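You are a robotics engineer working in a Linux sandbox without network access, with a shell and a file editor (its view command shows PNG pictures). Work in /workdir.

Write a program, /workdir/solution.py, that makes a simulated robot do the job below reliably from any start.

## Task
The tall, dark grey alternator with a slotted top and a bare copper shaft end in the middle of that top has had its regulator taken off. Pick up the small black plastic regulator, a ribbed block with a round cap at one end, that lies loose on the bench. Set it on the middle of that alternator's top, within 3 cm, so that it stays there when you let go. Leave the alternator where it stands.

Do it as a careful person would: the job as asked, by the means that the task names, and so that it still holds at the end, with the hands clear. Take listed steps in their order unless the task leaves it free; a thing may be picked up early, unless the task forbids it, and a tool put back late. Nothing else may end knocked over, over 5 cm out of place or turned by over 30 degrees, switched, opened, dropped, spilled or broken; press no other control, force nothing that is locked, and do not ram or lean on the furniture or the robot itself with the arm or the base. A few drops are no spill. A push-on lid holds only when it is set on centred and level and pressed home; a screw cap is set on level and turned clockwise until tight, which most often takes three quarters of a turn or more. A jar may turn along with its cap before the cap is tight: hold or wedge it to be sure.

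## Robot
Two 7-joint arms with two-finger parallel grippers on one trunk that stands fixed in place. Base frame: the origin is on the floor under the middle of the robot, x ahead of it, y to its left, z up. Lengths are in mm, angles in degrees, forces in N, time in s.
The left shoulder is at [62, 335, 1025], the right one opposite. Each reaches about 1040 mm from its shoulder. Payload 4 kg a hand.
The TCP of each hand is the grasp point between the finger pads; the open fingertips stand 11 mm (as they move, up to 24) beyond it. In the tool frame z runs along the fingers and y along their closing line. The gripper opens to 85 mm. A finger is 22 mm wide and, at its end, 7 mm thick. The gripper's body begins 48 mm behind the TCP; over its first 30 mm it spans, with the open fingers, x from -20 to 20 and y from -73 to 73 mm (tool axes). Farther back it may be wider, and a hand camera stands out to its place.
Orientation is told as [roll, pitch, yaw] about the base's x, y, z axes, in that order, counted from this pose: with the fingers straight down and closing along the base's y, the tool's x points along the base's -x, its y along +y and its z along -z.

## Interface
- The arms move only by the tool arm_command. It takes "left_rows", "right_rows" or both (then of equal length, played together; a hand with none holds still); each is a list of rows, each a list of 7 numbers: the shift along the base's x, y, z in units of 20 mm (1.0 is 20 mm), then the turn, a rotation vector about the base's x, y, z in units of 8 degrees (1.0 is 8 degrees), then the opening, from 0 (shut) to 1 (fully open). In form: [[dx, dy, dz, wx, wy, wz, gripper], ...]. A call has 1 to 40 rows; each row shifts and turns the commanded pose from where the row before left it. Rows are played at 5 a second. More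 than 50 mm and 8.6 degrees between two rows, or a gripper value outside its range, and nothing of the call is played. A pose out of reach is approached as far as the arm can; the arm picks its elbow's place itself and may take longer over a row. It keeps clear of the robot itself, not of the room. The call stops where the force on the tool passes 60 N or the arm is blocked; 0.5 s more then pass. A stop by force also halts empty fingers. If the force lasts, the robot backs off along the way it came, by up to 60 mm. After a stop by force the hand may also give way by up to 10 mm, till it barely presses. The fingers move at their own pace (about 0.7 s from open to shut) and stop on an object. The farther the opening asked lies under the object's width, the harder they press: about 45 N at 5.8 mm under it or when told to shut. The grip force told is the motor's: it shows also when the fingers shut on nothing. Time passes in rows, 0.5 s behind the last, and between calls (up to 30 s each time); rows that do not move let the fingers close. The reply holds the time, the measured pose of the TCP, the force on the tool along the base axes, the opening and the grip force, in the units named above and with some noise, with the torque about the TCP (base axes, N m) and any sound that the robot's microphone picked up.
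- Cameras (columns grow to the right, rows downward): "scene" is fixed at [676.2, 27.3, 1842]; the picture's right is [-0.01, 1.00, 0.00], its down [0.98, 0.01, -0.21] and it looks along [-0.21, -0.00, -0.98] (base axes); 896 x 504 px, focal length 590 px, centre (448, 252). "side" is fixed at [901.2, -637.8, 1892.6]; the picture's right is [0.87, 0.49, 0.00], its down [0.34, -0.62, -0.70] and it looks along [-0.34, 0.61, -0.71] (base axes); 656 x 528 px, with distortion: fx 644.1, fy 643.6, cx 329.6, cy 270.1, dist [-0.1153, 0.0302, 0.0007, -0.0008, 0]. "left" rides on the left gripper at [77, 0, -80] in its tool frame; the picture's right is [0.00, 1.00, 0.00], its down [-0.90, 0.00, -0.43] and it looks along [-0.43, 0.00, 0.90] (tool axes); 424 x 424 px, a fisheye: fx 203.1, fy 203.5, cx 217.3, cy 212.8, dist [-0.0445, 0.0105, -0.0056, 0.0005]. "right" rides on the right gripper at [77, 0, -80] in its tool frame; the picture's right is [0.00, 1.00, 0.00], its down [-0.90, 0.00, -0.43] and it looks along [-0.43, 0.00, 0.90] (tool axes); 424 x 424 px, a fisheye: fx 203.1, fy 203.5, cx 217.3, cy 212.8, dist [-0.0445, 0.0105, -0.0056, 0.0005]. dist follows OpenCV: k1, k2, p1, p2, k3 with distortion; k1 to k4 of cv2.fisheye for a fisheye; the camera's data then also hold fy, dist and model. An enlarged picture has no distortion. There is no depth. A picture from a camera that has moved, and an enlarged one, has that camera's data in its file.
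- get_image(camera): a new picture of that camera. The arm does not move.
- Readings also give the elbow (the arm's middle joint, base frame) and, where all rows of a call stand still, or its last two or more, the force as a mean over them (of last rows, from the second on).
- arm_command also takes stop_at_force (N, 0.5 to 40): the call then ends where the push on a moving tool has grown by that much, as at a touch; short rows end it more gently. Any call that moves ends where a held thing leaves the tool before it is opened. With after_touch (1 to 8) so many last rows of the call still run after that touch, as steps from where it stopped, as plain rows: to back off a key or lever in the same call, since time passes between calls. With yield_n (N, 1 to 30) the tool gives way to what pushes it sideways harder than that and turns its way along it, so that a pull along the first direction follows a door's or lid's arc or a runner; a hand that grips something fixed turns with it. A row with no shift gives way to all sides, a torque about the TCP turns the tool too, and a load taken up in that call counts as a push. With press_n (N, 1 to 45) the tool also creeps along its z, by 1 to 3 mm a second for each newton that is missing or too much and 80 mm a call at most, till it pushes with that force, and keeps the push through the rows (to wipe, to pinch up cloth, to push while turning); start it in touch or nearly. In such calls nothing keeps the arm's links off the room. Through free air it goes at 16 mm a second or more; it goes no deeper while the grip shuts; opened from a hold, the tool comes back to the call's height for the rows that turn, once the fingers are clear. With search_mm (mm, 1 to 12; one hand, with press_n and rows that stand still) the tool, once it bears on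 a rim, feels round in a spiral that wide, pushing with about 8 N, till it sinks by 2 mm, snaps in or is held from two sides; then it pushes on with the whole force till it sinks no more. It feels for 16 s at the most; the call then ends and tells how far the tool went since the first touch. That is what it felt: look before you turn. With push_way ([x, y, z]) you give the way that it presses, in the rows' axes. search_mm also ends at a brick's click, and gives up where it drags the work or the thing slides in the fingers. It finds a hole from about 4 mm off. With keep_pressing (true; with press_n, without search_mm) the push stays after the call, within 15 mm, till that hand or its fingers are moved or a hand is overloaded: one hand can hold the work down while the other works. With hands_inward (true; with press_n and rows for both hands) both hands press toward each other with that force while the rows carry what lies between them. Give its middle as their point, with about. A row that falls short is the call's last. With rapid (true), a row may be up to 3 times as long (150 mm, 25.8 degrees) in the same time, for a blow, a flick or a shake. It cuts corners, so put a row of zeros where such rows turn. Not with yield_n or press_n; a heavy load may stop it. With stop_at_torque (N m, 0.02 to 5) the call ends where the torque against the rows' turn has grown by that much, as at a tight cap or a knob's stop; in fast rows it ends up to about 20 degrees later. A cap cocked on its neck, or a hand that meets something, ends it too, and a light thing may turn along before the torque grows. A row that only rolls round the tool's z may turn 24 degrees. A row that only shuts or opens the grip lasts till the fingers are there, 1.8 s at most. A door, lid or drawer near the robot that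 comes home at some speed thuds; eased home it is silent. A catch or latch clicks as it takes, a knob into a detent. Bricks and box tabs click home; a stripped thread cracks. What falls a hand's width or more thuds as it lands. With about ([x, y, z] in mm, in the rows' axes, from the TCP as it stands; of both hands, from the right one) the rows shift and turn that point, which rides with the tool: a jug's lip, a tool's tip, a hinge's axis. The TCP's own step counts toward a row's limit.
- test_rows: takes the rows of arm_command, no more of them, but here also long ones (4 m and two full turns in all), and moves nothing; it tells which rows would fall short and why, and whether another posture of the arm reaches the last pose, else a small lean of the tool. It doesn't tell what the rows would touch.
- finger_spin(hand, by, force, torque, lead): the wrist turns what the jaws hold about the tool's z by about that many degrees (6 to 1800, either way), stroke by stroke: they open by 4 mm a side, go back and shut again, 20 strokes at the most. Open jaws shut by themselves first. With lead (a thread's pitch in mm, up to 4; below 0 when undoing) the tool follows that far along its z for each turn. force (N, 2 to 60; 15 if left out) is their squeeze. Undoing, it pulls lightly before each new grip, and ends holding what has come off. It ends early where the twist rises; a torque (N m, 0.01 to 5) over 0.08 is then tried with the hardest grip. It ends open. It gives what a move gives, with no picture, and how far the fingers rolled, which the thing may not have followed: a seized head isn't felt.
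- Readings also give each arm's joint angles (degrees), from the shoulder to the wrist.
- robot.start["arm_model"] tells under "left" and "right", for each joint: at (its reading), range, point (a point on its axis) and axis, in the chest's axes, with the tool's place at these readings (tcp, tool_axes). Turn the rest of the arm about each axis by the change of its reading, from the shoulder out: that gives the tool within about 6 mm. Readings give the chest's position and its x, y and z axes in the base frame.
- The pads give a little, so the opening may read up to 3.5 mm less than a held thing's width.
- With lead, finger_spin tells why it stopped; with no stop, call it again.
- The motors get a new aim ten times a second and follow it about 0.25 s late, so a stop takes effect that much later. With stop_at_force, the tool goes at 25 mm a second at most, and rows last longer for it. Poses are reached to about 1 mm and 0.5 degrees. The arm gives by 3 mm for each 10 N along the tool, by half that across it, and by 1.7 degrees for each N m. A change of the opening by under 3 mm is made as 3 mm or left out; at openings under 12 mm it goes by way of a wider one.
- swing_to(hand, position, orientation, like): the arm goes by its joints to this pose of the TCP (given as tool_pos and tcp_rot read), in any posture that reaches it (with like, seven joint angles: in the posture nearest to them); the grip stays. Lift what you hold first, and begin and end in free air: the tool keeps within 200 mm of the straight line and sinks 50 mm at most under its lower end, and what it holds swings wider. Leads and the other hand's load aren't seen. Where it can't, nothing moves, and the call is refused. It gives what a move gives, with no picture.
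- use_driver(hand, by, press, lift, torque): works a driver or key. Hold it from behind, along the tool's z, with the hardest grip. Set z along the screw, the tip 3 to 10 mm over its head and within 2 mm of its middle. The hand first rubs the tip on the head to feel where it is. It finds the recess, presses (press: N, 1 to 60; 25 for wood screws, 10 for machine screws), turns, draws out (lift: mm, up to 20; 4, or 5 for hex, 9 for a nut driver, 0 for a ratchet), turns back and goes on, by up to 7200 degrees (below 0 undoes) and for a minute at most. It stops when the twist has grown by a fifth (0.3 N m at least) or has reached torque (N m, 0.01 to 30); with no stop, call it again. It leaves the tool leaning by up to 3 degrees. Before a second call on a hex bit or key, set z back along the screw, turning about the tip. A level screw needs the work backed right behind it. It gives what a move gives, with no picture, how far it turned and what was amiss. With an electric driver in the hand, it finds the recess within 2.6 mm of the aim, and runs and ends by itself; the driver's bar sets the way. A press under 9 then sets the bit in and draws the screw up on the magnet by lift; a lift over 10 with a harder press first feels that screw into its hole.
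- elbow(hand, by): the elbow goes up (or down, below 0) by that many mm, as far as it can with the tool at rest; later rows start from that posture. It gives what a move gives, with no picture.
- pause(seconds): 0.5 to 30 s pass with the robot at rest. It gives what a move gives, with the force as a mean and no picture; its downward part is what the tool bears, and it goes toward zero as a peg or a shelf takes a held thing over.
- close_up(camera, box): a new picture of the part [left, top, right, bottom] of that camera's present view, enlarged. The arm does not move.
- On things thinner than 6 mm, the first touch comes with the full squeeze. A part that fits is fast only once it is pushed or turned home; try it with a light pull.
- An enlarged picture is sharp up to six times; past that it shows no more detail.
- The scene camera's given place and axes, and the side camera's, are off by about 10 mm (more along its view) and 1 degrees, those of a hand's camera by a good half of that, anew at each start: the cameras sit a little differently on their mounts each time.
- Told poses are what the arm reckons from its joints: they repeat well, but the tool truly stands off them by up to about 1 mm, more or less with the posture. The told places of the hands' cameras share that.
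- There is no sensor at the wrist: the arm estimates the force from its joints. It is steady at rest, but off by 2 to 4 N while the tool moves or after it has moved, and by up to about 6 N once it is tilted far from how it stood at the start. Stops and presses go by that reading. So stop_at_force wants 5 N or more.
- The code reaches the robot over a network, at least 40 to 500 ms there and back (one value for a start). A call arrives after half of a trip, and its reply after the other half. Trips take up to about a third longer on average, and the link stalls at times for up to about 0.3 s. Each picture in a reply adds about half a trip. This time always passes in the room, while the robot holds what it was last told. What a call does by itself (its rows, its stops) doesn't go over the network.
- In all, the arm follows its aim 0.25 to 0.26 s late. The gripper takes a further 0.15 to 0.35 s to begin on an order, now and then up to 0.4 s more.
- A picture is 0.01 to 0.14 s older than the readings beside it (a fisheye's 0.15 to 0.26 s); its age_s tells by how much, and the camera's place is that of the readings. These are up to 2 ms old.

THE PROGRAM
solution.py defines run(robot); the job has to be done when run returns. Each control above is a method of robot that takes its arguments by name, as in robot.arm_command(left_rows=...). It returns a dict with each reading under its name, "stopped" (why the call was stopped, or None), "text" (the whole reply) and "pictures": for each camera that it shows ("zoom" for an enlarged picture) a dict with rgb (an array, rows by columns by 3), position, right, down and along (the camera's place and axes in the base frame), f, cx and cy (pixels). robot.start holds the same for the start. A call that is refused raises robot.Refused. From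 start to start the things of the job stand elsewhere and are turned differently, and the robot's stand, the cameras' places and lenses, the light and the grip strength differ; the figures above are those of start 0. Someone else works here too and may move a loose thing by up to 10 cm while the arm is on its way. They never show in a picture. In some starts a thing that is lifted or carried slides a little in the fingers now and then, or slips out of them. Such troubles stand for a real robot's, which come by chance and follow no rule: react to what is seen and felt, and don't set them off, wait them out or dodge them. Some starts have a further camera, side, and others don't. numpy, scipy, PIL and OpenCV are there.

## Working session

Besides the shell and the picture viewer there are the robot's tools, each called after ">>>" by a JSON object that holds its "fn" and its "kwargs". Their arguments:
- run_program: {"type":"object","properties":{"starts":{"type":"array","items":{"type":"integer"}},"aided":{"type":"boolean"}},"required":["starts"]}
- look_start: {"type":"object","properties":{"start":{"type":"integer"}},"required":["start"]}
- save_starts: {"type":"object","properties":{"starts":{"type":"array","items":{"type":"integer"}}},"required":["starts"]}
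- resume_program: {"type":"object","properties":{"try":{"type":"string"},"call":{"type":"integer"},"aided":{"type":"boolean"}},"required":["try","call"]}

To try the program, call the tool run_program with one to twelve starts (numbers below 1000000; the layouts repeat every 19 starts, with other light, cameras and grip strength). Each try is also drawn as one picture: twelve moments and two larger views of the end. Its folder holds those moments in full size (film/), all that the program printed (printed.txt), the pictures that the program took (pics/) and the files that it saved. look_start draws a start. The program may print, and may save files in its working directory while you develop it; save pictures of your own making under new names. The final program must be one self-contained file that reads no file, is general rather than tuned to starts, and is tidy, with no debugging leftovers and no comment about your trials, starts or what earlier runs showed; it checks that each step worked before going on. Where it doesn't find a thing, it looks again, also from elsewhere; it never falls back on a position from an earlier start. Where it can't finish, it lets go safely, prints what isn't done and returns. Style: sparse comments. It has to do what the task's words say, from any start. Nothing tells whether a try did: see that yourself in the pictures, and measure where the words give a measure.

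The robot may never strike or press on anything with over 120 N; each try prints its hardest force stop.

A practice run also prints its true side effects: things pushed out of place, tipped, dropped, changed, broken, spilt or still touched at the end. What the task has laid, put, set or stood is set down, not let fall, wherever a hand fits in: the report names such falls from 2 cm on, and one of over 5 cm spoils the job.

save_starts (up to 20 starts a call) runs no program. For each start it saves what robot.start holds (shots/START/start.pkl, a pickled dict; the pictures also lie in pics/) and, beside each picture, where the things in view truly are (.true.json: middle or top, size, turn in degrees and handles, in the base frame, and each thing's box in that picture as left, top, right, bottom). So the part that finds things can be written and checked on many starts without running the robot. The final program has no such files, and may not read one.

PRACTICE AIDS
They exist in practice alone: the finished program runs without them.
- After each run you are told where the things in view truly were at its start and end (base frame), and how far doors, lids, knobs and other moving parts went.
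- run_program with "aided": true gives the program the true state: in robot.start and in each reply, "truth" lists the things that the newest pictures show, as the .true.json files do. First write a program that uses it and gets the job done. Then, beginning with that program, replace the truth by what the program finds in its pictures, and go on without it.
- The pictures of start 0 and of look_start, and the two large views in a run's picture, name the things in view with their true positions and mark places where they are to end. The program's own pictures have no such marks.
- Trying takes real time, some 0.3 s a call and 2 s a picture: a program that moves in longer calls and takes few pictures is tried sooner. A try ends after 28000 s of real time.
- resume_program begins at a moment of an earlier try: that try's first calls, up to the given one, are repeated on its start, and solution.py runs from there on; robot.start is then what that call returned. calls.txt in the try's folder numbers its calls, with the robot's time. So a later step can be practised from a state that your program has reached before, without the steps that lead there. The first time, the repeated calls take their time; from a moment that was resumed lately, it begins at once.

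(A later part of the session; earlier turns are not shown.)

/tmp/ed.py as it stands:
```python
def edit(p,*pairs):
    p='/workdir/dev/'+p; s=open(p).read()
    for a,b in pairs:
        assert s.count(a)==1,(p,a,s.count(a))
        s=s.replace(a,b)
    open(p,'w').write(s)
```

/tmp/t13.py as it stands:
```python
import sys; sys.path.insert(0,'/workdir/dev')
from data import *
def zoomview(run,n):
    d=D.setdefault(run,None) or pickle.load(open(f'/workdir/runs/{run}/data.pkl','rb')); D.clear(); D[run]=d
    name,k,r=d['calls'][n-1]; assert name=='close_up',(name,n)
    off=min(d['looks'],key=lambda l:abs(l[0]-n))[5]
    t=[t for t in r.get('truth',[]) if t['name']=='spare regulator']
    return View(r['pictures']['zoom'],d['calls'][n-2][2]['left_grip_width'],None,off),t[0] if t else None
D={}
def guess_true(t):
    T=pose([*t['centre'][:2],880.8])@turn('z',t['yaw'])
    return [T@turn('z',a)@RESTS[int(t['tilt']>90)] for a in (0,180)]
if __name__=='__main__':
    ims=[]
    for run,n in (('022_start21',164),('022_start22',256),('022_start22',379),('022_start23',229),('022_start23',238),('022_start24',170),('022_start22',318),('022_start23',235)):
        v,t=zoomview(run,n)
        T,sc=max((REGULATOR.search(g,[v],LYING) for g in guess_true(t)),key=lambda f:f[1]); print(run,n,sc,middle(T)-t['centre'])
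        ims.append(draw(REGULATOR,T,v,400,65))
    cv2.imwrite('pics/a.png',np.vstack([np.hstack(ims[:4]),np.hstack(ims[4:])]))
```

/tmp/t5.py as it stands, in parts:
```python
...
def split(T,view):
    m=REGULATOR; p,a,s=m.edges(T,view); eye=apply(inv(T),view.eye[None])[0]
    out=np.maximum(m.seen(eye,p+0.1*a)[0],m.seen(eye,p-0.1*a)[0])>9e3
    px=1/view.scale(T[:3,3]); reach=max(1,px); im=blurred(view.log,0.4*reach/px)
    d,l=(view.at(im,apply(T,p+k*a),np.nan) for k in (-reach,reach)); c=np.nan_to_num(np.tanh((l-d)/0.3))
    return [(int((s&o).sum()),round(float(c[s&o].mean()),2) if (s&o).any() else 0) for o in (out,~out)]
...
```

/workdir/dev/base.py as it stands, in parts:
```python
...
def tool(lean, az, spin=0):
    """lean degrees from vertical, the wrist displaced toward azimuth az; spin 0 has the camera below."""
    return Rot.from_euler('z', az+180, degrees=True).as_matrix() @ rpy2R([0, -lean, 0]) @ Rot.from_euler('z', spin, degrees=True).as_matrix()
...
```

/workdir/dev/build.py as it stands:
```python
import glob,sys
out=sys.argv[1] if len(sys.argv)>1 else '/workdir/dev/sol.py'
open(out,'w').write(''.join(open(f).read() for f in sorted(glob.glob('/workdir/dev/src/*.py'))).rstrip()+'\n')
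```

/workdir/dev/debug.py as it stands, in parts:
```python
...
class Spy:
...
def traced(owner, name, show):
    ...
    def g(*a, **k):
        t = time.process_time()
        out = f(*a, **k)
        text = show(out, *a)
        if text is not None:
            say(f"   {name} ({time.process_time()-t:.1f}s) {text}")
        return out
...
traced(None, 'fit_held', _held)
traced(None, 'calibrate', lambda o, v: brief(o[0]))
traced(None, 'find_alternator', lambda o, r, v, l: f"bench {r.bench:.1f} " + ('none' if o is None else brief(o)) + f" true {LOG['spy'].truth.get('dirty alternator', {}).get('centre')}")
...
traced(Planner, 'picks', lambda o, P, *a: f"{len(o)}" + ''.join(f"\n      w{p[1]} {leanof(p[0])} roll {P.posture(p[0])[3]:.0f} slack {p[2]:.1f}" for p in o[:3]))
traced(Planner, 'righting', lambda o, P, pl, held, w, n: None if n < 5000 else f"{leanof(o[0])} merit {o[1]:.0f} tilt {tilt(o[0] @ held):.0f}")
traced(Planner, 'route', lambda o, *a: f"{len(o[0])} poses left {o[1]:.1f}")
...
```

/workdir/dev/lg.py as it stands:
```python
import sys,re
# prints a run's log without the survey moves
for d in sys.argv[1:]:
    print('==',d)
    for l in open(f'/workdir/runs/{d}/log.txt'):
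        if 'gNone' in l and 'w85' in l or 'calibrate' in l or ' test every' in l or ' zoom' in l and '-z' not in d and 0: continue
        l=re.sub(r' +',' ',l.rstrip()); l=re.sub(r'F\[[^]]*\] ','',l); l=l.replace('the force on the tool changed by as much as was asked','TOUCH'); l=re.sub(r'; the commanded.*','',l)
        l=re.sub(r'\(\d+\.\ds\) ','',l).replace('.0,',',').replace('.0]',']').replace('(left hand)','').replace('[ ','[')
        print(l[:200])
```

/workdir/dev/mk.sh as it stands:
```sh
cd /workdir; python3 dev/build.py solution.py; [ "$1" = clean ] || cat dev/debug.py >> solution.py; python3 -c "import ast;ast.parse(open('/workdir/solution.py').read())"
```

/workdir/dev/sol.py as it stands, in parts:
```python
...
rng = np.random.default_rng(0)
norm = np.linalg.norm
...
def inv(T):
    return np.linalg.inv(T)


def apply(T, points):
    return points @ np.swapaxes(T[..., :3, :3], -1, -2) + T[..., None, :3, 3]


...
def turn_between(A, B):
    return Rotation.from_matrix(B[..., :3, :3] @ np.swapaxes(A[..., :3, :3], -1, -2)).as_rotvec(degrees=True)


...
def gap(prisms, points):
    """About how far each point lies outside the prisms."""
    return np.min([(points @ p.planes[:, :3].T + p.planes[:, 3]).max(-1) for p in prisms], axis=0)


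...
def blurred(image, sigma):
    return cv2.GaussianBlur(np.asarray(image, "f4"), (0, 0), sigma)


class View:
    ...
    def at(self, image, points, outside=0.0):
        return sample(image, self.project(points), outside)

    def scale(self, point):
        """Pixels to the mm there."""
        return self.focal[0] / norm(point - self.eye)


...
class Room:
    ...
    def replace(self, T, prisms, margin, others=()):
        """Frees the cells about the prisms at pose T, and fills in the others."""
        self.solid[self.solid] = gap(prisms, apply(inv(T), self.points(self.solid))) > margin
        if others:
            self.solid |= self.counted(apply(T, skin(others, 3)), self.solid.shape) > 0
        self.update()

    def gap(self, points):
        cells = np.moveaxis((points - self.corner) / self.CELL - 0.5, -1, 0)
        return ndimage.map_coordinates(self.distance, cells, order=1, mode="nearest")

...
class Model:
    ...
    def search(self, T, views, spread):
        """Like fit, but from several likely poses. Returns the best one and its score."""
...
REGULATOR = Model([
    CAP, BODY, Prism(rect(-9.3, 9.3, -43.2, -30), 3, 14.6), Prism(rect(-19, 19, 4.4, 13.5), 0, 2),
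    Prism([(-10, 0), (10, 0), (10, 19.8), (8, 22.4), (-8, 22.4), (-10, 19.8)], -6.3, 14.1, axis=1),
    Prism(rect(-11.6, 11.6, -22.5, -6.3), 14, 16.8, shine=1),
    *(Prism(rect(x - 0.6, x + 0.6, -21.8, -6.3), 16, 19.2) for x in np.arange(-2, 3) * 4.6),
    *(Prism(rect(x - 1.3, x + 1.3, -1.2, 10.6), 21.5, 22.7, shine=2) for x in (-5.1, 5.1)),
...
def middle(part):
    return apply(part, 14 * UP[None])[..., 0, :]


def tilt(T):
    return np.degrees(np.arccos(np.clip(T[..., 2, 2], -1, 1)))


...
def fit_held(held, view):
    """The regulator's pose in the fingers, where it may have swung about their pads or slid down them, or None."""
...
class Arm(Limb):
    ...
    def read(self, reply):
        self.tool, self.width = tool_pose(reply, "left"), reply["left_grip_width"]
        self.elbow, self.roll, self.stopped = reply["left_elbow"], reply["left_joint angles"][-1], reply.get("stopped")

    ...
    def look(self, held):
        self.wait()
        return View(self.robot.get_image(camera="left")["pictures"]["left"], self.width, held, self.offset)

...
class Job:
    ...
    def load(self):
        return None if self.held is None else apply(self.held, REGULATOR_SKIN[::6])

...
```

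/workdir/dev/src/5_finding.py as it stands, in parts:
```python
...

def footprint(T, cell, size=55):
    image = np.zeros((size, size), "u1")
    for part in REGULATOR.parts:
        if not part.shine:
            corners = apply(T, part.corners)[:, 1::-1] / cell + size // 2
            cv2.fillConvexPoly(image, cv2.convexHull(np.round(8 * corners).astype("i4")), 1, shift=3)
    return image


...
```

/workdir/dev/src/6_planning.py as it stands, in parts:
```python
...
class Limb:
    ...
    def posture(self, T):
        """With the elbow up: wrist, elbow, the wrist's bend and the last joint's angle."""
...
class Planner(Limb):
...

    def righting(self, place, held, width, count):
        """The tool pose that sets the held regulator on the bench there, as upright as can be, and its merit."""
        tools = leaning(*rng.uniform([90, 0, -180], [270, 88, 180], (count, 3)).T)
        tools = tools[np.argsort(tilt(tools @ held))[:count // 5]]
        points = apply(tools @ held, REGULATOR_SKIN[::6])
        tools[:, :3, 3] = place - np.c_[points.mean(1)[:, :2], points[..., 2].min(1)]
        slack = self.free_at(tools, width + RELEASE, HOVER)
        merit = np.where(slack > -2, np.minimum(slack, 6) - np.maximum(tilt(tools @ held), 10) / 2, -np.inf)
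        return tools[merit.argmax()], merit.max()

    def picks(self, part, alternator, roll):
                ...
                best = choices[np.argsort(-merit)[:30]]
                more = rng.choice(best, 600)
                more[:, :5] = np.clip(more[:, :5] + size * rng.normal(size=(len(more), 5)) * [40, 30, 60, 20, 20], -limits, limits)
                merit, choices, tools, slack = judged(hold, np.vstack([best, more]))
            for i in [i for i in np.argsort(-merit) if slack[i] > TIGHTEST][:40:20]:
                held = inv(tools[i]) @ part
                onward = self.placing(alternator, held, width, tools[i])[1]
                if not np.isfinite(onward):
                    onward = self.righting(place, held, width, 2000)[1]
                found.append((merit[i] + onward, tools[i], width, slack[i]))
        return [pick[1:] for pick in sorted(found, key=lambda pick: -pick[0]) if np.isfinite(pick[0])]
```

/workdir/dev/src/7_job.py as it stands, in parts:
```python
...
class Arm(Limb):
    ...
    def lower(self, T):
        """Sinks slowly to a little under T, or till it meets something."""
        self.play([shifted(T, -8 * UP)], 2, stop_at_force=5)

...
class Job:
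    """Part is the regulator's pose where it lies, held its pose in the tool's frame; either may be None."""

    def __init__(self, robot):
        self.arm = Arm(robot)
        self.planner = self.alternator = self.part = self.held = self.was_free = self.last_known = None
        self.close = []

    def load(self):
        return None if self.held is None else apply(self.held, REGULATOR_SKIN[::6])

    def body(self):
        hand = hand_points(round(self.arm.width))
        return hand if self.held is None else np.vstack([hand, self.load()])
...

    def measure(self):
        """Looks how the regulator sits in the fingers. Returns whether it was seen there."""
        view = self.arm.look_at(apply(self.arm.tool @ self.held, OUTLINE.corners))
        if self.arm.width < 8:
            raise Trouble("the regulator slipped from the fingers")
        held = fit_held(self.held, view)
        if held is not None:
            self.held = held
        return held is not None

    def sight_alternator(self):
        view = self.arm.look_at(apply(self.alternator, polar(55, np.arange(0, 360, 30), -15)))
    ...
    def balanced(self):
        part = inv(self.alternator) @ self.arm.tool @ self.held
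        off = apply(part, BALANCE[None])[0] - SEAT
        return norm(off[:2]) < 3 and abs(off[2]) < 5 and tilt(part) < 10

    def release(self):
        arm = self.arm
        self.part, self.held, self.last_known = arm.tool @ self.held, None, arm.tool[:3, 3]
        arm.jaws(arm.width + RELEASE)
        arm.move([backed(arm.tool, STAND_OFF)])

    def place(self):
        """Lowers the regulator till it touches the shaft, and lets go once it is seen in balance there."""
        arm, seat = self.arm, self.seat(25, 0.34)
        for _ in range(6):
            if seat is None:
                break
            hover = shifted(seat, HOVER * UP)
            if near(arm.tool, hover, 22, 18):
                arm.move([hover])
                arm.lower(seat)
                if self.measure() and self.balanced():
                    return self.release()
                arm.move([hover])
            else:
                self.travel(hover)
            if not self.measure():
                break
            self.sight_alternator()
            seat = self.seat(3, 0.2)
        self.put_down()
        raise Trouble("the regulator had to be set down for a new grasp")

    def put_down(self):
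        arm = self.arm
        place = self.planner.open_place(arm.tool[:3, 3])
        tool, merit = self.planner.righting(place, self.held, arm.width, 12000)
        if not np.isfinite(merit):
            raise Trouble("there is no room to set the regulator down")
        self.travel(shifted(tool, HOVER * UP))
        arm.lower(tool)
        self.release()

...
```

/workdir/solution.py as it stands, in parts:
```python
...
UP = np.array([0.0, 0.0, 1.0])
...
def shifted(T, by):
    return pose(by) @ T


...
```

```bash
cd /workdir; head -5 runs/028_start65/log.txt | cut -c1-150; python3 dev/lg.py 028_start65 | sed -n '/picks/,$p' | grep -vE "route|zoom|fit_reg" | cut -c1-170 | head -64; tail -1 runs/028_start65/log.txt
```

```text
#2 6.5s 15rows gNone [ 391.4  422.3 1193.4] lean 7 az 203 flip q567 [1, 93, -78] F[2.0, 0.7, -1.3] w85.3 | reg [661.0, 76.0, 894.0] yaw -86.0 tilt 0  
#3 10.2s 15rows gNone [ 463.5  280.5 1203.1] lean 14 az 193 flip q567 [7, 88, -19] F[2.0, 1.1, -1.5] w85.3 | reg [661.0, 76.0, 894.0] yaw -86.0 tilt 0
#4 13.8s 15rows gNone [ 533.7  140.5 1213.6] lean 21 az 184 flip q567 [20, 87, 46] F[1.3, 0.3, -1.0] w85.3 | reg [661.0, 76.0, 894.0] yaw -86.0 tilt 0
#5 17.6s 15rows gNone [ 604.6   -1.  1223.1] lean 27 az 174 low q567 [38, 92, 123] F[1.3, 0.2, -1.5] w85.3 | reg [661.0, 76.0, 894.0] yaw -86.0 tilt 0
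#6 19.3s 4rows gNone [ 623.8  -38.1 1225.7] lean 28 az 170 low q567 [42, 96, 149] F[2.4, 0.6, -1.5] w85.3 | reg [661.0, 76.0, 894.0] yaw -86.0 tilt 0 
 picks 12
 w42 [642.7 70.5 908.7] lean 22 az 219 low roll 98 slack 6.8
 w42 [643.6 71.5 908.4] lean 22 az 218 low roll 97 slack 6.1
 w29 [687.6 77.8 910.6] lean 22 az 182 low roll 143 slack 8.6
#54 132.7s 6rows gNone [668.6 125. 1232.1] lean 25 az 180 low q567 [32, 96, 94] w64.5 | reg [661, 76, 894] yaw -86.0 tilt 0
#55 140.4s 15rows g15 [635.7 90.2 1062.9] lean 21 az 207 low q567 [38, 82, 92] w64.5 | reg [661, 76, 894] yaw -86.0 tilt 0
#56 145.4s 9rows g15 [626.9 57.6 959.5] lean 22 az 219 low q567 [44, 76, 89] w64.5 | reg [661, 76, 894] yaw -86.0 tilt 0
#59 154.5s 4rows g10 [642.6 70.9 908.7] lean 22 az 219 low q567 [44, 70, 87] w64.5 | reg [661, 76, 894] yaw -86.0 tilt 0
#62 163.0s 6rows gNone [642.5 70.6 909.4] lean 22 az 219 low q567 [44, 70, 87] w42.4 | reg [660, 77, 894] yaw -86.0 tilt 0
#63 168.8s 7rows g12 [642.6 70.9 1037.7] lean 22 az 219 low q567 [41, 87, 98] w42.4 | reg [660, 77, 1022] yaw -86.0 tilt 0
 seat [612.1 -100.1 1052.9] lean 22 az 171 low
#64 176.9s 15rows g15 [607.7 -61.9 1111.6] lean 21 az 183 low q567 [42, 92, 128] w42.4 | reg [626, -67, 1096] yaw -121.0 tilt 1
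#65 179.4s 4rows g15 [611.5 -99.7 1088.8] lean 21 az 171 low q567 [42, 86, 138] w42.4 | reg [628, -108, 1073] yaw -134.0 tilt 0
 fit_held #67 scores 0.45 0.37 sight 0.61 err [-0.2 -0.2 0.5] tilt 1/0 yaw -134/-134.0
 search alt score 0.59 [624.2 -107.8 1024.3] rpy [-0. -0. 11.7]
 seat [611. -100.2 1052.1] lean 22 az 170 low
#70 188.7s 1rows g15 [611.6 -100.2 1087.4] lean 22 az 170 low q567 [43, 86, 137] w42.4 | reg [628, -109, 1072] yaw -133.0 tilt 1
#71 192.3s 15rows g5 [611.9 -100.2 1058. ] lean 22 az 170 low q567 [43, 81, 134] w42.4 | reg [629, -109, 1042] yaw -133.0 tilt 1
#72 194.3s 7rows g5 [610.3 -100.3 1052.5] lean 22 az 170 low q567 [44, 79, 133] w42.4 | reg [627, -109, 1037] yaw -133.0 tilt 1 stopped in row 7 : TOUCH
 fit_held #74 none
#75 202.5s 2rows g15 [610.6 -100. 1087.4] lean 21 az 170 low q567 [43, 85, 137] w42.4 | reg [627, -109, 1072] yaw -133.0 tilt 1
 fit_held #77 scores 0.48 0.37 sight 0.63 err [0.5 0.3 0.2] tilt 1/1 yaw -134/-133.0
 search alt score 0.59 [624.5 -107.7 1024.3] rpy [-0. -0. 11.6]
 seat [610.4 -100. 1052.9] lean 21 az 169 low
#80 211.7s 1rows g15 [610.8 -100. 1089.6] lean 21 az 169 low q567 [42, 86, 137] w42.4 | reg [628, -109, 1074] yaw -133.0 tilt 1
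#81 215.4s 15rows g5 [611.6 -99.9 1060.8] lean 21 az 169 low q567 [42, 82, 135] w42.4 | reg [628, -109, 1045] yaw -133.0 tilt 1
#82 217.7s 8rows g5 [609.9 -100.2 1052.3] lean 21 az 169 low q567 [42, 80, 134] w42.4 | reg [626, -109, 1037] yaw -134.0 tilt 1 stopped in row 8 : TOUCH
 fit_held #84 none
#85 226.2s 2rows g15 [610.3 -100. 1088.5] lean 21 az 170 low q567 [42, 87, 138] w42.4 | reg [627, -109, 1073] yaw -133.0 tilt 1
 fit_held #87 scores 0.49 0.37 sight 0.65 err [0.7 0.4 -0.3] tilt 0/1 yaw -133/-133.0
 search alt score 0.60 [624.5 -107.7 1024.3] rpy [-0. -0. 11.7]
 seat [610.2 -100.2 1053. ] lean 20 az 169 low
#90 235.3s 1rows g15 [610.2 -100.3 1088.2] lean 20 az 169 low q567 [42, 88, 138] w42.4 | reg [626, -109, 1073] yaw -133.0 tilt 1
#91 238.9s 15rows g5 [610.7 -100.4 1059.4] lean 20 az 170 low q567 [42, 83, 136] w42.4 | reg [627, -109, 1043] yaw -133.0 tilt 1
#92 240.9s 7rows g5 [610. -99.8 1052.5] lean 20 az 170 low q567 [42, 81, 135] w42.4 | reg [626, -108, 1037] yaw -133.0 tilt 1 stopped in row 7 : TOUCH
 fit_held #94 none
#95 249.2s 2rows g15 [610. -100.2 1089.4] lean 20 az 168 low q567 [41, 87, 138] w42.4 | reg [626, -109, 1074] yaw -133.0 tilt 1
 fit_held #97 scores 0.46 0.40 sight 0.66 err [1.2 -0.1 -0.2] tilt 1/1 yaw -133/-133.0
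 search alt score 0.59 [624.4 -107.8 1024.3] rpy [-0. -0. 11.8]
 seat [610.3 -100.3 1053.2] lean 19 az 168 low
#100 258.4s 1rows g15 [610.1 -100.4 1088.4] lean 20 az 168 low q567 [41, 88, 139] w42.4 | reg [626, -109, 1073] yaw -133.0 tilt 2
#101 262.0s 15rows g5 [610.6 -100.8 1059.1] lean 20 az 169 low q567 [41, 84, 136] w41.6 | reg [626, -108, 1043] yaw -130.0 tilt 3
#102 263.9s 7rows g5 [610.6 -100. 1053.8] lean 20 az 168 low q567 [41, 82, 135] w41.6 | reg [626, -108, 1037] yaw -130.0 tilt 3 stopped in row 6 : TOUCH
 fit_held #104 none
#105 272.6s 2rows g15 [609.6 -100.2 1088.8] lean 20 az 168 low q567 [40, 88, 139] w41.6 | reg [625, -108, 1072] yaw -130.0 tilt 3
 fit_held #107 scores 0.47 0.46 sight 0.61 err [1.3 0.2 -0.5] tilt 3/4 yaw -131/-130.0
 search alt score 0.59 [624.5 -107.7 1024.3] rpy [-0. -0. 11.7]
 seat [610.5 -100.1 1053.4] lean 22 az 168 low
#110 281.7s 1rows g15 [611. -100. 1090.2] lean 22 az 168 low q567 [41, 84, 140] w41.6 | reg [627, -109, 1074] yaw -134.0 tilt 1
#111 285.4s 15rows g5 [610.6 -100.4 1061.1] lean 22 az 168 low q567 [42, 79, 138] w41.6 | reg [626, -109, 1045] yaw -134.0 tilt 1
#112 287.6s 8rows g5 [610.3 -100.1 1052.8] lean 22 az 167 low q567 [41, 77, 137] w41.6 | reg [626, -109, 1037] yaw -134.0 tilt 1 stopped in row 8 : TOUCH
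 fit_held #114 none
#115 295.9s 2rows g15 [610.9 -100.3 1088.9] lean 21 az 167 low q567 [41, 84, 141] w41.6 | reg [626, -109, 1073] yaw -133.0 tilt 1
 fit_held #117 scores 0.50 0.43 sight 0.62 err [1.6 -0.7 -0.1] tilt 0/1 yaw -134/-133.0
 search alt score 0.58 [624.6 -107.8 1024.1] rpy [-0. -0. 11.7]
 seat [610. -100.2 1053.5] lean 22 az 168 low
 righting [615.3 68.1 911.4] lean 22 az 100 low merit 1 tilt 1
#120 312.0s 15rows g15 [596. -48.7 1089. ] lean 18 az 157 low q567 [27, 79, 88] w41.6 | reg [612, -48, 1071] yaw -78.0 tilt 26
#121 315.7s 15rows g15 [581.1 3.4 1090. ] lean 16 az 141 flip q567 [13, 75, 39] w41.6 | reg [590, 10, 1064] yaw -10.0 tilt 46
#122 319.3s 15rows g15 [589.3 21.1 1053.8] lean 16 az 126 flip q567 [0, 70, -9] w41.6 | reg [586, 23, 1026] yaw 48.0 tilt 47
#123 322.9s 15rows g15 [597.1 38.3 1019.7] lean 19 az 111 low q567 [-13, 66, -54] w41.6 | reg [590, 29, 995] yaw 101.0 tilt 33
#124 326.6s 15rows g15 [606. 55.2 985.4] lean 22 az 100 low q567 [-26, 65, -99] w41.6 | reg [603, 37, 965] yaw 155.0 tilt 11
#125 329.0s 5rows g15 [615.7 68.9 947.2] lean 23 az 100 low q567 [-28, 61, -102] w41.6 | reg [615, 49, 927] yaw 163.0 tilt 10
#126 332.6s 15rows g5 [616.2 69.1 919.1] lean 23 az 100 low q567 [-30, 57, -100] w41.6 | reg [615, 50, 900] yaw 163.0 tilt 8
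peak ['VmHWM:\t  469120 kB']
```

```bash
cd /workdir; cat > /tmp/t21.py <<'EOF'
import sys; sys.path.insert(0,'/workdir/dev'); sys.path.insert(0,'/tmp')
from data import *
import sol,re
from t13 import zoomview, D
def near(A,B,d,a): return norm(A[:3,3]-B[:3,3])<d and norm(turn_between(A,B))<a
got=[]; _f=sol.fit_regulator
sol.fit_regulator=lambda *a:(got.append(_f(*a)),got[-1])[1]
for run in sys.argv[1:]:
    d=pickle.load(open(f'/workdir/runs/{run}/data.pkl','rb')); D.clear(); D[run]=d
    for l in open(f'/workdir/runs/{run}/log.txt'):
        m=re.search(r'fit_held \S+ #(\d+)',l)
        if m:
            n=int(m[1]); v,t=zoomview(run,n); was=[x for x in d['looks'] if x[0]==n][0][2]
            got.clear(); o=sol.fit_held(inv(v.tool)@was,v)
            T,s=max(got,key=lambda f: f[1]-norm(turn_between(was,f[0]))/60-norm(middle(f[0])-middle(was))/150)
            print(run,n,'none' if o is None else 'ok',f"best {s:.2f} moved {norm(middle(T)-middle(was)):.1f}mm {norm(turn_between(was,T)):.0f}deg err {norm(middle(T)-t['centre']):.1f} was-err {norm(middle(was)-t['centre']):.1f} tilt {tilt(T):.0f}/{t['tilt']} all",np.round([g[1] for g in got],2))
EOF
python3 /tmp/t21.py 028_start65; python3 dev/looks.py 028_start65:67,74,104,107
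```

```text
028_start65 67 ok best 1.16 moved 2.8mm 1deg err 1.1 was-err 1.9 tilt 0/0 all [1.04 1.05 0.72 0.4  1.16 0.99 0.32 0.9 ]
028_start65 74 none best 0.69 moved 1.5mm 1deg err 0.9 was-err 1.2 tilt 1/1 all [0.69 0.59 0.93 0.85 0.76 0.67 0.39 0.47]
028_start65 77 ok best 1.16 moved 1.5mm 1deg err 0.8 was-err 1.1 tilt 1/1 all [1.02 1.13 0.62 0.49 1.16 1.01 0.24 0.92]
028_start65 84 none best 0.82 moved 0.7mm 1deg err 1.1 was-err 1.4 tilt 1/1 all [0.76 0.71 0.96 0.82 0.82 0.69 0.24 0.42]
028_start65 87 ok best 1.22 moved 0.4mm 1deg err 0.9 was-err 0.6 tilt 1/1 all [1.1  1.21 0.62 0.43 1.22 1.08 0.23 0.67]
028_start65 94 none best 0.79 moved 3.1mm 4deg err 4.1 was-err 1.2 tilt 4/1 all [0.79 0.65 0.69 0.85 0.76 0.76 0.32 0.51]
028_start65 97 ok best 1.15 moved 0.4mm 1deg err 0.8 was-err 1.2 tilt 1/1 all [1.05 1.15 0.47 0.61 1.1  1.02 0.3  0.9 ]
028_start65 104 none best 0.90 moved 2.8mm 4deg err 4.2 was-err 2.1 tilt 4/3 all [0.9  0.77 0.83 0.79 0.39 0.76 0.3  0.48]
028_start65 107 ok best 1.20 moved 1.5mm 3deg err 2.1 was-err 1.8 tilt 3/4 all [1.14 1.2  0.59 0.44 0.99 1.04 0.3  0.7 ]
028_start65 114 none best 0.99 moved 3.5mm 12deg err 2.3 was-err 1.3 tilt 11/1 all [0.75 0.68 0.91 0.91 0.64 0.99 0.35 0.5 ]
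028_start65 117 ok best 1.26 moved 0.3mm 1deg err 1.0 was-err 1.2 tilt 1/1 all [1.12 1.21 0.7  0.52 1.26 1.05 0.33 0.57]
028_start65 197 ok best 1.57 moved 1.0mm 3deg err 2.8 was-err 1.9 tilt 3/0 all [1.57 1.54 1.34 0.76 1.5  1.46 0.85 0.92]
028_start65 204 ok best 1.60 moved 0.5mm 1deg err 2.7 was-err 2.7 tilt 0/1 all [1.6  1.54 1.37 1.04 1.46 1.59 0.79 0.71]
```

View /workdir/pics/a.png

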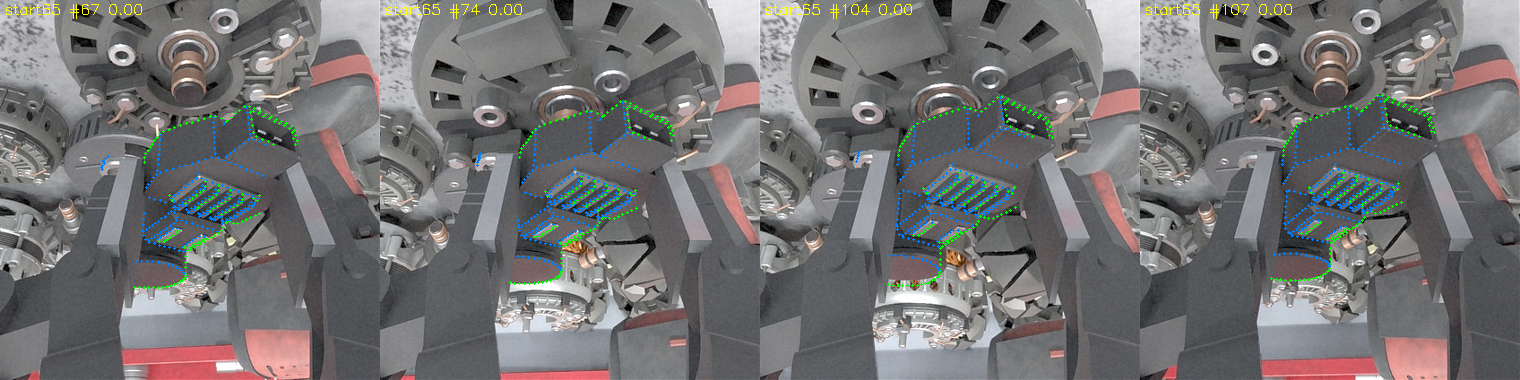

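```bash
cd /workdir; cat > /tmp/t22.py <<'EOF'
import sys; sys.path.insert(0,'/workdir/dev'); sys.path.insert(0,'/tmp')
from data import *
import re,glob
from t13 import zoomview, D
def likeness(held, views, hp):
    points=apply(held,CORE)
    free=np.all([v.at(v.free,apply(v.tool,points))>0.9 for v in views],axis=0)
    def tex(v):
        k=v.scale((v.tool@held)[:3,3])
        return v.at(blurred(v.log,0.4*k)-blurred(v.log,hp*k),apply(v.tool,points[free]))
    return np.corrcoef([tex(v) for v in views])[0,1]
G=np.stack(np.meshgrid(np.arange(-24,25,1.5),np.arange(-45,45,1.5),np.arange(0,28,1.5)),-1).reshape(-1,3)
CORE=G[gap(REGULATOR.parts,G)<-2]; print(len(CORE))
from scipy.spatial.transform import Rotation
for f in sorted(glob.glob('/workdir/runs/02[0-8]*/data.pkl')):
    run=f.split('/')[3]; log=open(f.replace('data.pkl','log.txt')).read().split('\n')
    if not any('fit_held' in l for l in log): continue
    d=pickle.load(open(f,'rb')); D.clear(); D[run]=d; prev=None
    for l in log:
        if 'picks' in l: prev=None
        m=re.search(r'fit_held \S+ #(\d+)',l)
        if m:
            n=int(m[1]); v,t=zoomview(run,n); look=[x for x in d['looks'] if x[0]==n][0]
            if t is None: continue
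            c=apply(inv(v.tool),np.array([t['centre']],float))[0]
            if prev:
                held=inv(v.tool)@look[2]; held2=held
                print(run[:3],run[9:],n,f"true move {norm(c-prev[1]):.1f}", ' '.join(f"{likeness(held,[prev[0],v],hp):.2f}" for hp in (1.0,2.0)), 'none' if 'none' in l else '',end=' | ')
            prev=(v,c)
    print()
EOF
python3 /tmp/t22.py 2>&1 | cut -c1-700
```

```text
7851
020 14 71 true move 0.5 0.98 0.99  | 
021 16 71 true move 0.5 0.98 0.99  | 
021 17 69 true move 1.1 0.92 0.94  | 
021 18 75 true move 0.5 0.89 0.91  | 021 18 80 true move 2.5 0.27 0.47  | 021 18 85 true move 1.1 0.97 0.98  | 021 18 91 true move 2.5 0.48 0.65  | 021 18 95 true move 0.6 0.98 0.99  | 021 18 100 true move 0.7 0.97 0.98  | 021 18 247 true move 3.3 -0.18 -0.06  | 
021 19 72 true move 1.0 0.99 1.00  | 021 19 76 true move 1.8 0.92 0.96  | 021 19 82 true move 1.1 0.99 1.00  | 
021 27 71 true move 0.8 0.90 0.93  | 
021 5 70 true move 1.0 0.95 0.97  | 
024 14 71 true move 0.4 0.98 0.99  | 
024 3 71 true move 0.3 0.95 0.97  | 
025 57 73 true move 0.4 0.99 1.00  | 
026 58 70 true move 1.0 0.97 0.98  | 
026 59 135 true move 0.9 0.96 0.98  | 
026 60 70 true move 0.9 0.93 0.96  | 026 60 73 true move 0.6 0.94 0.97  | 026 60 80 true move 0.6 0.93 0.96  | 
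026 61 392 true move 1.0 0.98 0.98  | 
026 63 71 true move 0.9 0.99 0.99  | 
026 64 68 true move 0.4 0.98 0.99  | 
026 67 133 true move 0.9 0.64 0.80  | 
026 68 74 true move 0.7 0.98 0.99  | 
028 61 72 true move 0.8 0.98 0.99  | 
028 65 74 true move 0.7 0.95 0.97 none | 028 65 77 true move 0.5 0.97 0.98  | 028 65 84 true move 1.0 0.90 0.94 none | 028 65 87 true move 1.1 0.95 0.97  | 028 65 94 true move 0.7 0.94 0.97 none | 028 65 97 true move 0.7 0.97 0.98  | 028 65 104 true move 1.6 0.46 0.60 none | 028 65 107 true move 0.8 0.96 0.97  | 028 65 114 true move 0.6 0.93 0.95 none | 028 65 117 true move 0.5 0.95 0.97  | 028 65 204 true move 1.0 0.83 0.84  | 
```

```bash
cd /workdir; PYTHONPATH=/tmp python3 - <<'EOF'
from ed import edit
edit('src/5_finding.py',
("def footprint(T, cell, size=55):",'''def sits_alike(held, views):
    """Whether the held regulator shows the same pattern at the same place in both pictures."""
    points = rng.uniform([-22, -44, 0], [22, 44, 28], (30000, 3))
    points = apply(held, points[gap(REGULATOR.parts, points) < -2])
    points = points[np.all([v.at(v.free, apply(v.tool, points)) > 0.9 for v in views], axis=0)]
    scales = [v.scale((v.tool @ held)[:3, 3]) for v in views]
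    patterns = [v.at(blurred(v.log, 0.4 * k) - blurred(v.log, 2 * k), apply(v.tool, points)) for v, k in zip(views, scales)]
    return np.corrcoef(patterns)[0, 1] > 0.88


def footprint(T, cell, size=55):'''))
edit('src/6_planning.py',
("def righting(self, place, held, width, count):","def righting(self, place, held, width, tool, count):"),
("""        merit = np.where(slack > -2, np.minimum(slack, 6) - np.maximum(tilt(tools @ held), 10) / 2, -np.inf)
""","""        twist = np.abs(self.posture(tools)[3] - self.posture(tool)[3])
        merit = np.where(slack > -2, np.minimum(slack, 6) - np.maximum(tilt(tools @ held), 10) / 2 - twist / 60, -np.inf)
"""),
("self.righting(place, held, width, 2000)","self.righting(place, held, width, tools[i], 2000)"))
edit('src/7_job.py',
("self.held, arm.width, 12000)","self.held, arm.width, arm.tool, 12000)"),
("""        if held is not None:
            self.held = held
        return held is not None
""","""        if held is None:
            return bool(self.close) and sits_alike(self.held, [*self.close, view])
        self.held, self.close = held, [view]
        return True
"""),
("""        self.part, self.held, self.last_known = arm.tool @ self.held, None, arm.tool[:3, 3]
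""","""        self.part, self.held, self.close, self.last_known = arm.tool @ self.held, None, [], arm.tool[:3, 3]
"""),
('''    """Part is the regulator's pose where it lies, held its pose in the tool's frame; either may be None."""
''','''    """Part is the regulator's pose where it lies, held its pose in the tool's frame; either may be None.

    Close holds the enlarged pictures from which that pose is known.
    """
'''))
edit('debug.py',("lambda o, P, pl, held, w, n: None","lambda o, P, pl, held, w, t, n: None"),
("traced(None, 'calibrate'","traced(None, 'sits_alike', lambda o, *a: str(o))\ntraced(None, 'calibrate'"))
EOF
sh dev/mk.sh; python3 dev/lg.py 026_start60 | sed -n '/fit_held/,$p' | grep -vE "route|zoom|fit_reg" | cut -c1-170 | head -12; sed -n '58,64p' runs/028_start65/calls.txt
```

```text
 fit_held #63 scores 0.73 0.71 sight 0.92 err [-1.2 0.6 -0.3] tilt 1/0 yaw -2/-2.0
 seat [676.7 -61.6 1051.8] lean 41 az 122 flip
#66 175.4s 1rows g15 [676.1 -61.4 1088.5] lean 41 az 122 flip q567 [-29, 50, 48] w41.8 | reg [679, -55, 1074] yaw 2.0 tilt 1
#67 179.0s 15rows g5 [676.4 -62.6 1059.6] lean 41 az 122 flip q567 [-30, 46, 51] w41.8 | reg [679, -57, 1046] yaw 2.0 tilt 1
#68 181.3s 8rows g5 [676.7 -61.3 1051.2] lean 42 az 122 flip q567 [-32, 43, 53] w41.8 | reg [679, -56, 1037] yaw 3.0 tilt 2 stopped in row 8 : TOUCH
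 fit_held #70 scores 0.62 0.68 sight 0.92 err [-1.6 1.8 2.8] tilt 9/2 yaw 4/3.0
 balanced False
#71 189.8s 2rows g15 [676.4 -60.9 1088.4] lean 41 az 122 flip q567 [-30, 50, 49] w41.8 | reg [679, -55, 1075] yaw 2.0 tilt 1
 fit_held #73 scores 0.71 0.60 sight 0.92 err [-1.3 1. -2.8] tilt 1/1 yaw 2/2.0
 seat [676.9 -61.6 1054.1] lean 41 az 121 flip
#76 198.5s 1rows g15 [676.7 -62.1 1089.5] lean 41 az 121 flip q567 [-30, 52, 48] w41.8 | reg [679, -56, 1075] yaw 2.0 tilt 1
#77 202.1s 15rows g5 [677.3 -62.1 1059.2] lean 41 az 121 flip q567 [-31, 48, 51] w41.8 | reg [679, -56, 1045] yaw 2.0 tilt 1
58 146.6 s close_up
59 154.5 s arm_command
60 155.5 s arm_command
61 155.6 s close_up
62 163.0 s arm_command
63 168.8 s arm_command
64 176.9 s arm_command
```

```bash
cd /workdir; PYTHONPATH=/tmp python3 - <<'EOF'
from ed import edit
edit('src/7_job.py',
("    def measure(self):","    def measure(self, afresh=True):"),
("""        held = fit_held(self.held, view)
        if held is None:
            return bool(self.close) and sits_alike(self.held, [*self.close, view])
        self.held, self.close = held, [view]
        return True
""","""        alike = bool(self.close) and sits_alike(self.held, [*self.close, view])
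        held = fit_held(self.held, view) if afresh or not alike else None
        if held is not None:
            self.held, self.close = held, [view]
        return alike or held is not None
"""),
("if self.measure() and self.balanced():","if self.measure(afresh=False) and self.balanced():"),
("abs(off[2]) < 5 and","-8 < off[2] < 5 and"),
("shifted(T, -8 * UP)","shifted(T, -11 * UP)"))
EOF
sh dev/mk.sh; sed -n '/def place/,/def put_down/p' solution.py | head -30
```

```text
    def place(self):
        """Lowers the regulator till it touches the shaft, and lets go once it is seen in balance there."""
        arm, seat = self.arm, self.seat(25, 0.34)
        for _ in range(6):
            if seat is None:
                break
            hover = shifted(seat, HOVER * UP)
            if near(arm.tool, hover, 22, 18):
                arm.move([hover])
                arm.lower(seat)
                if self.measure(afresh=False) and self.balanced():
                    return self.release()
                arm.move([hover])
            else:
                self.travel(hover)
            if not self.measure():
                break
            self.sight_alternator()
            seat = self.seat(3, 0.2)
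        self.put_down()
        raise Trouble("the regulator had to be set down for a new grasp")

    def put_down(self):
```

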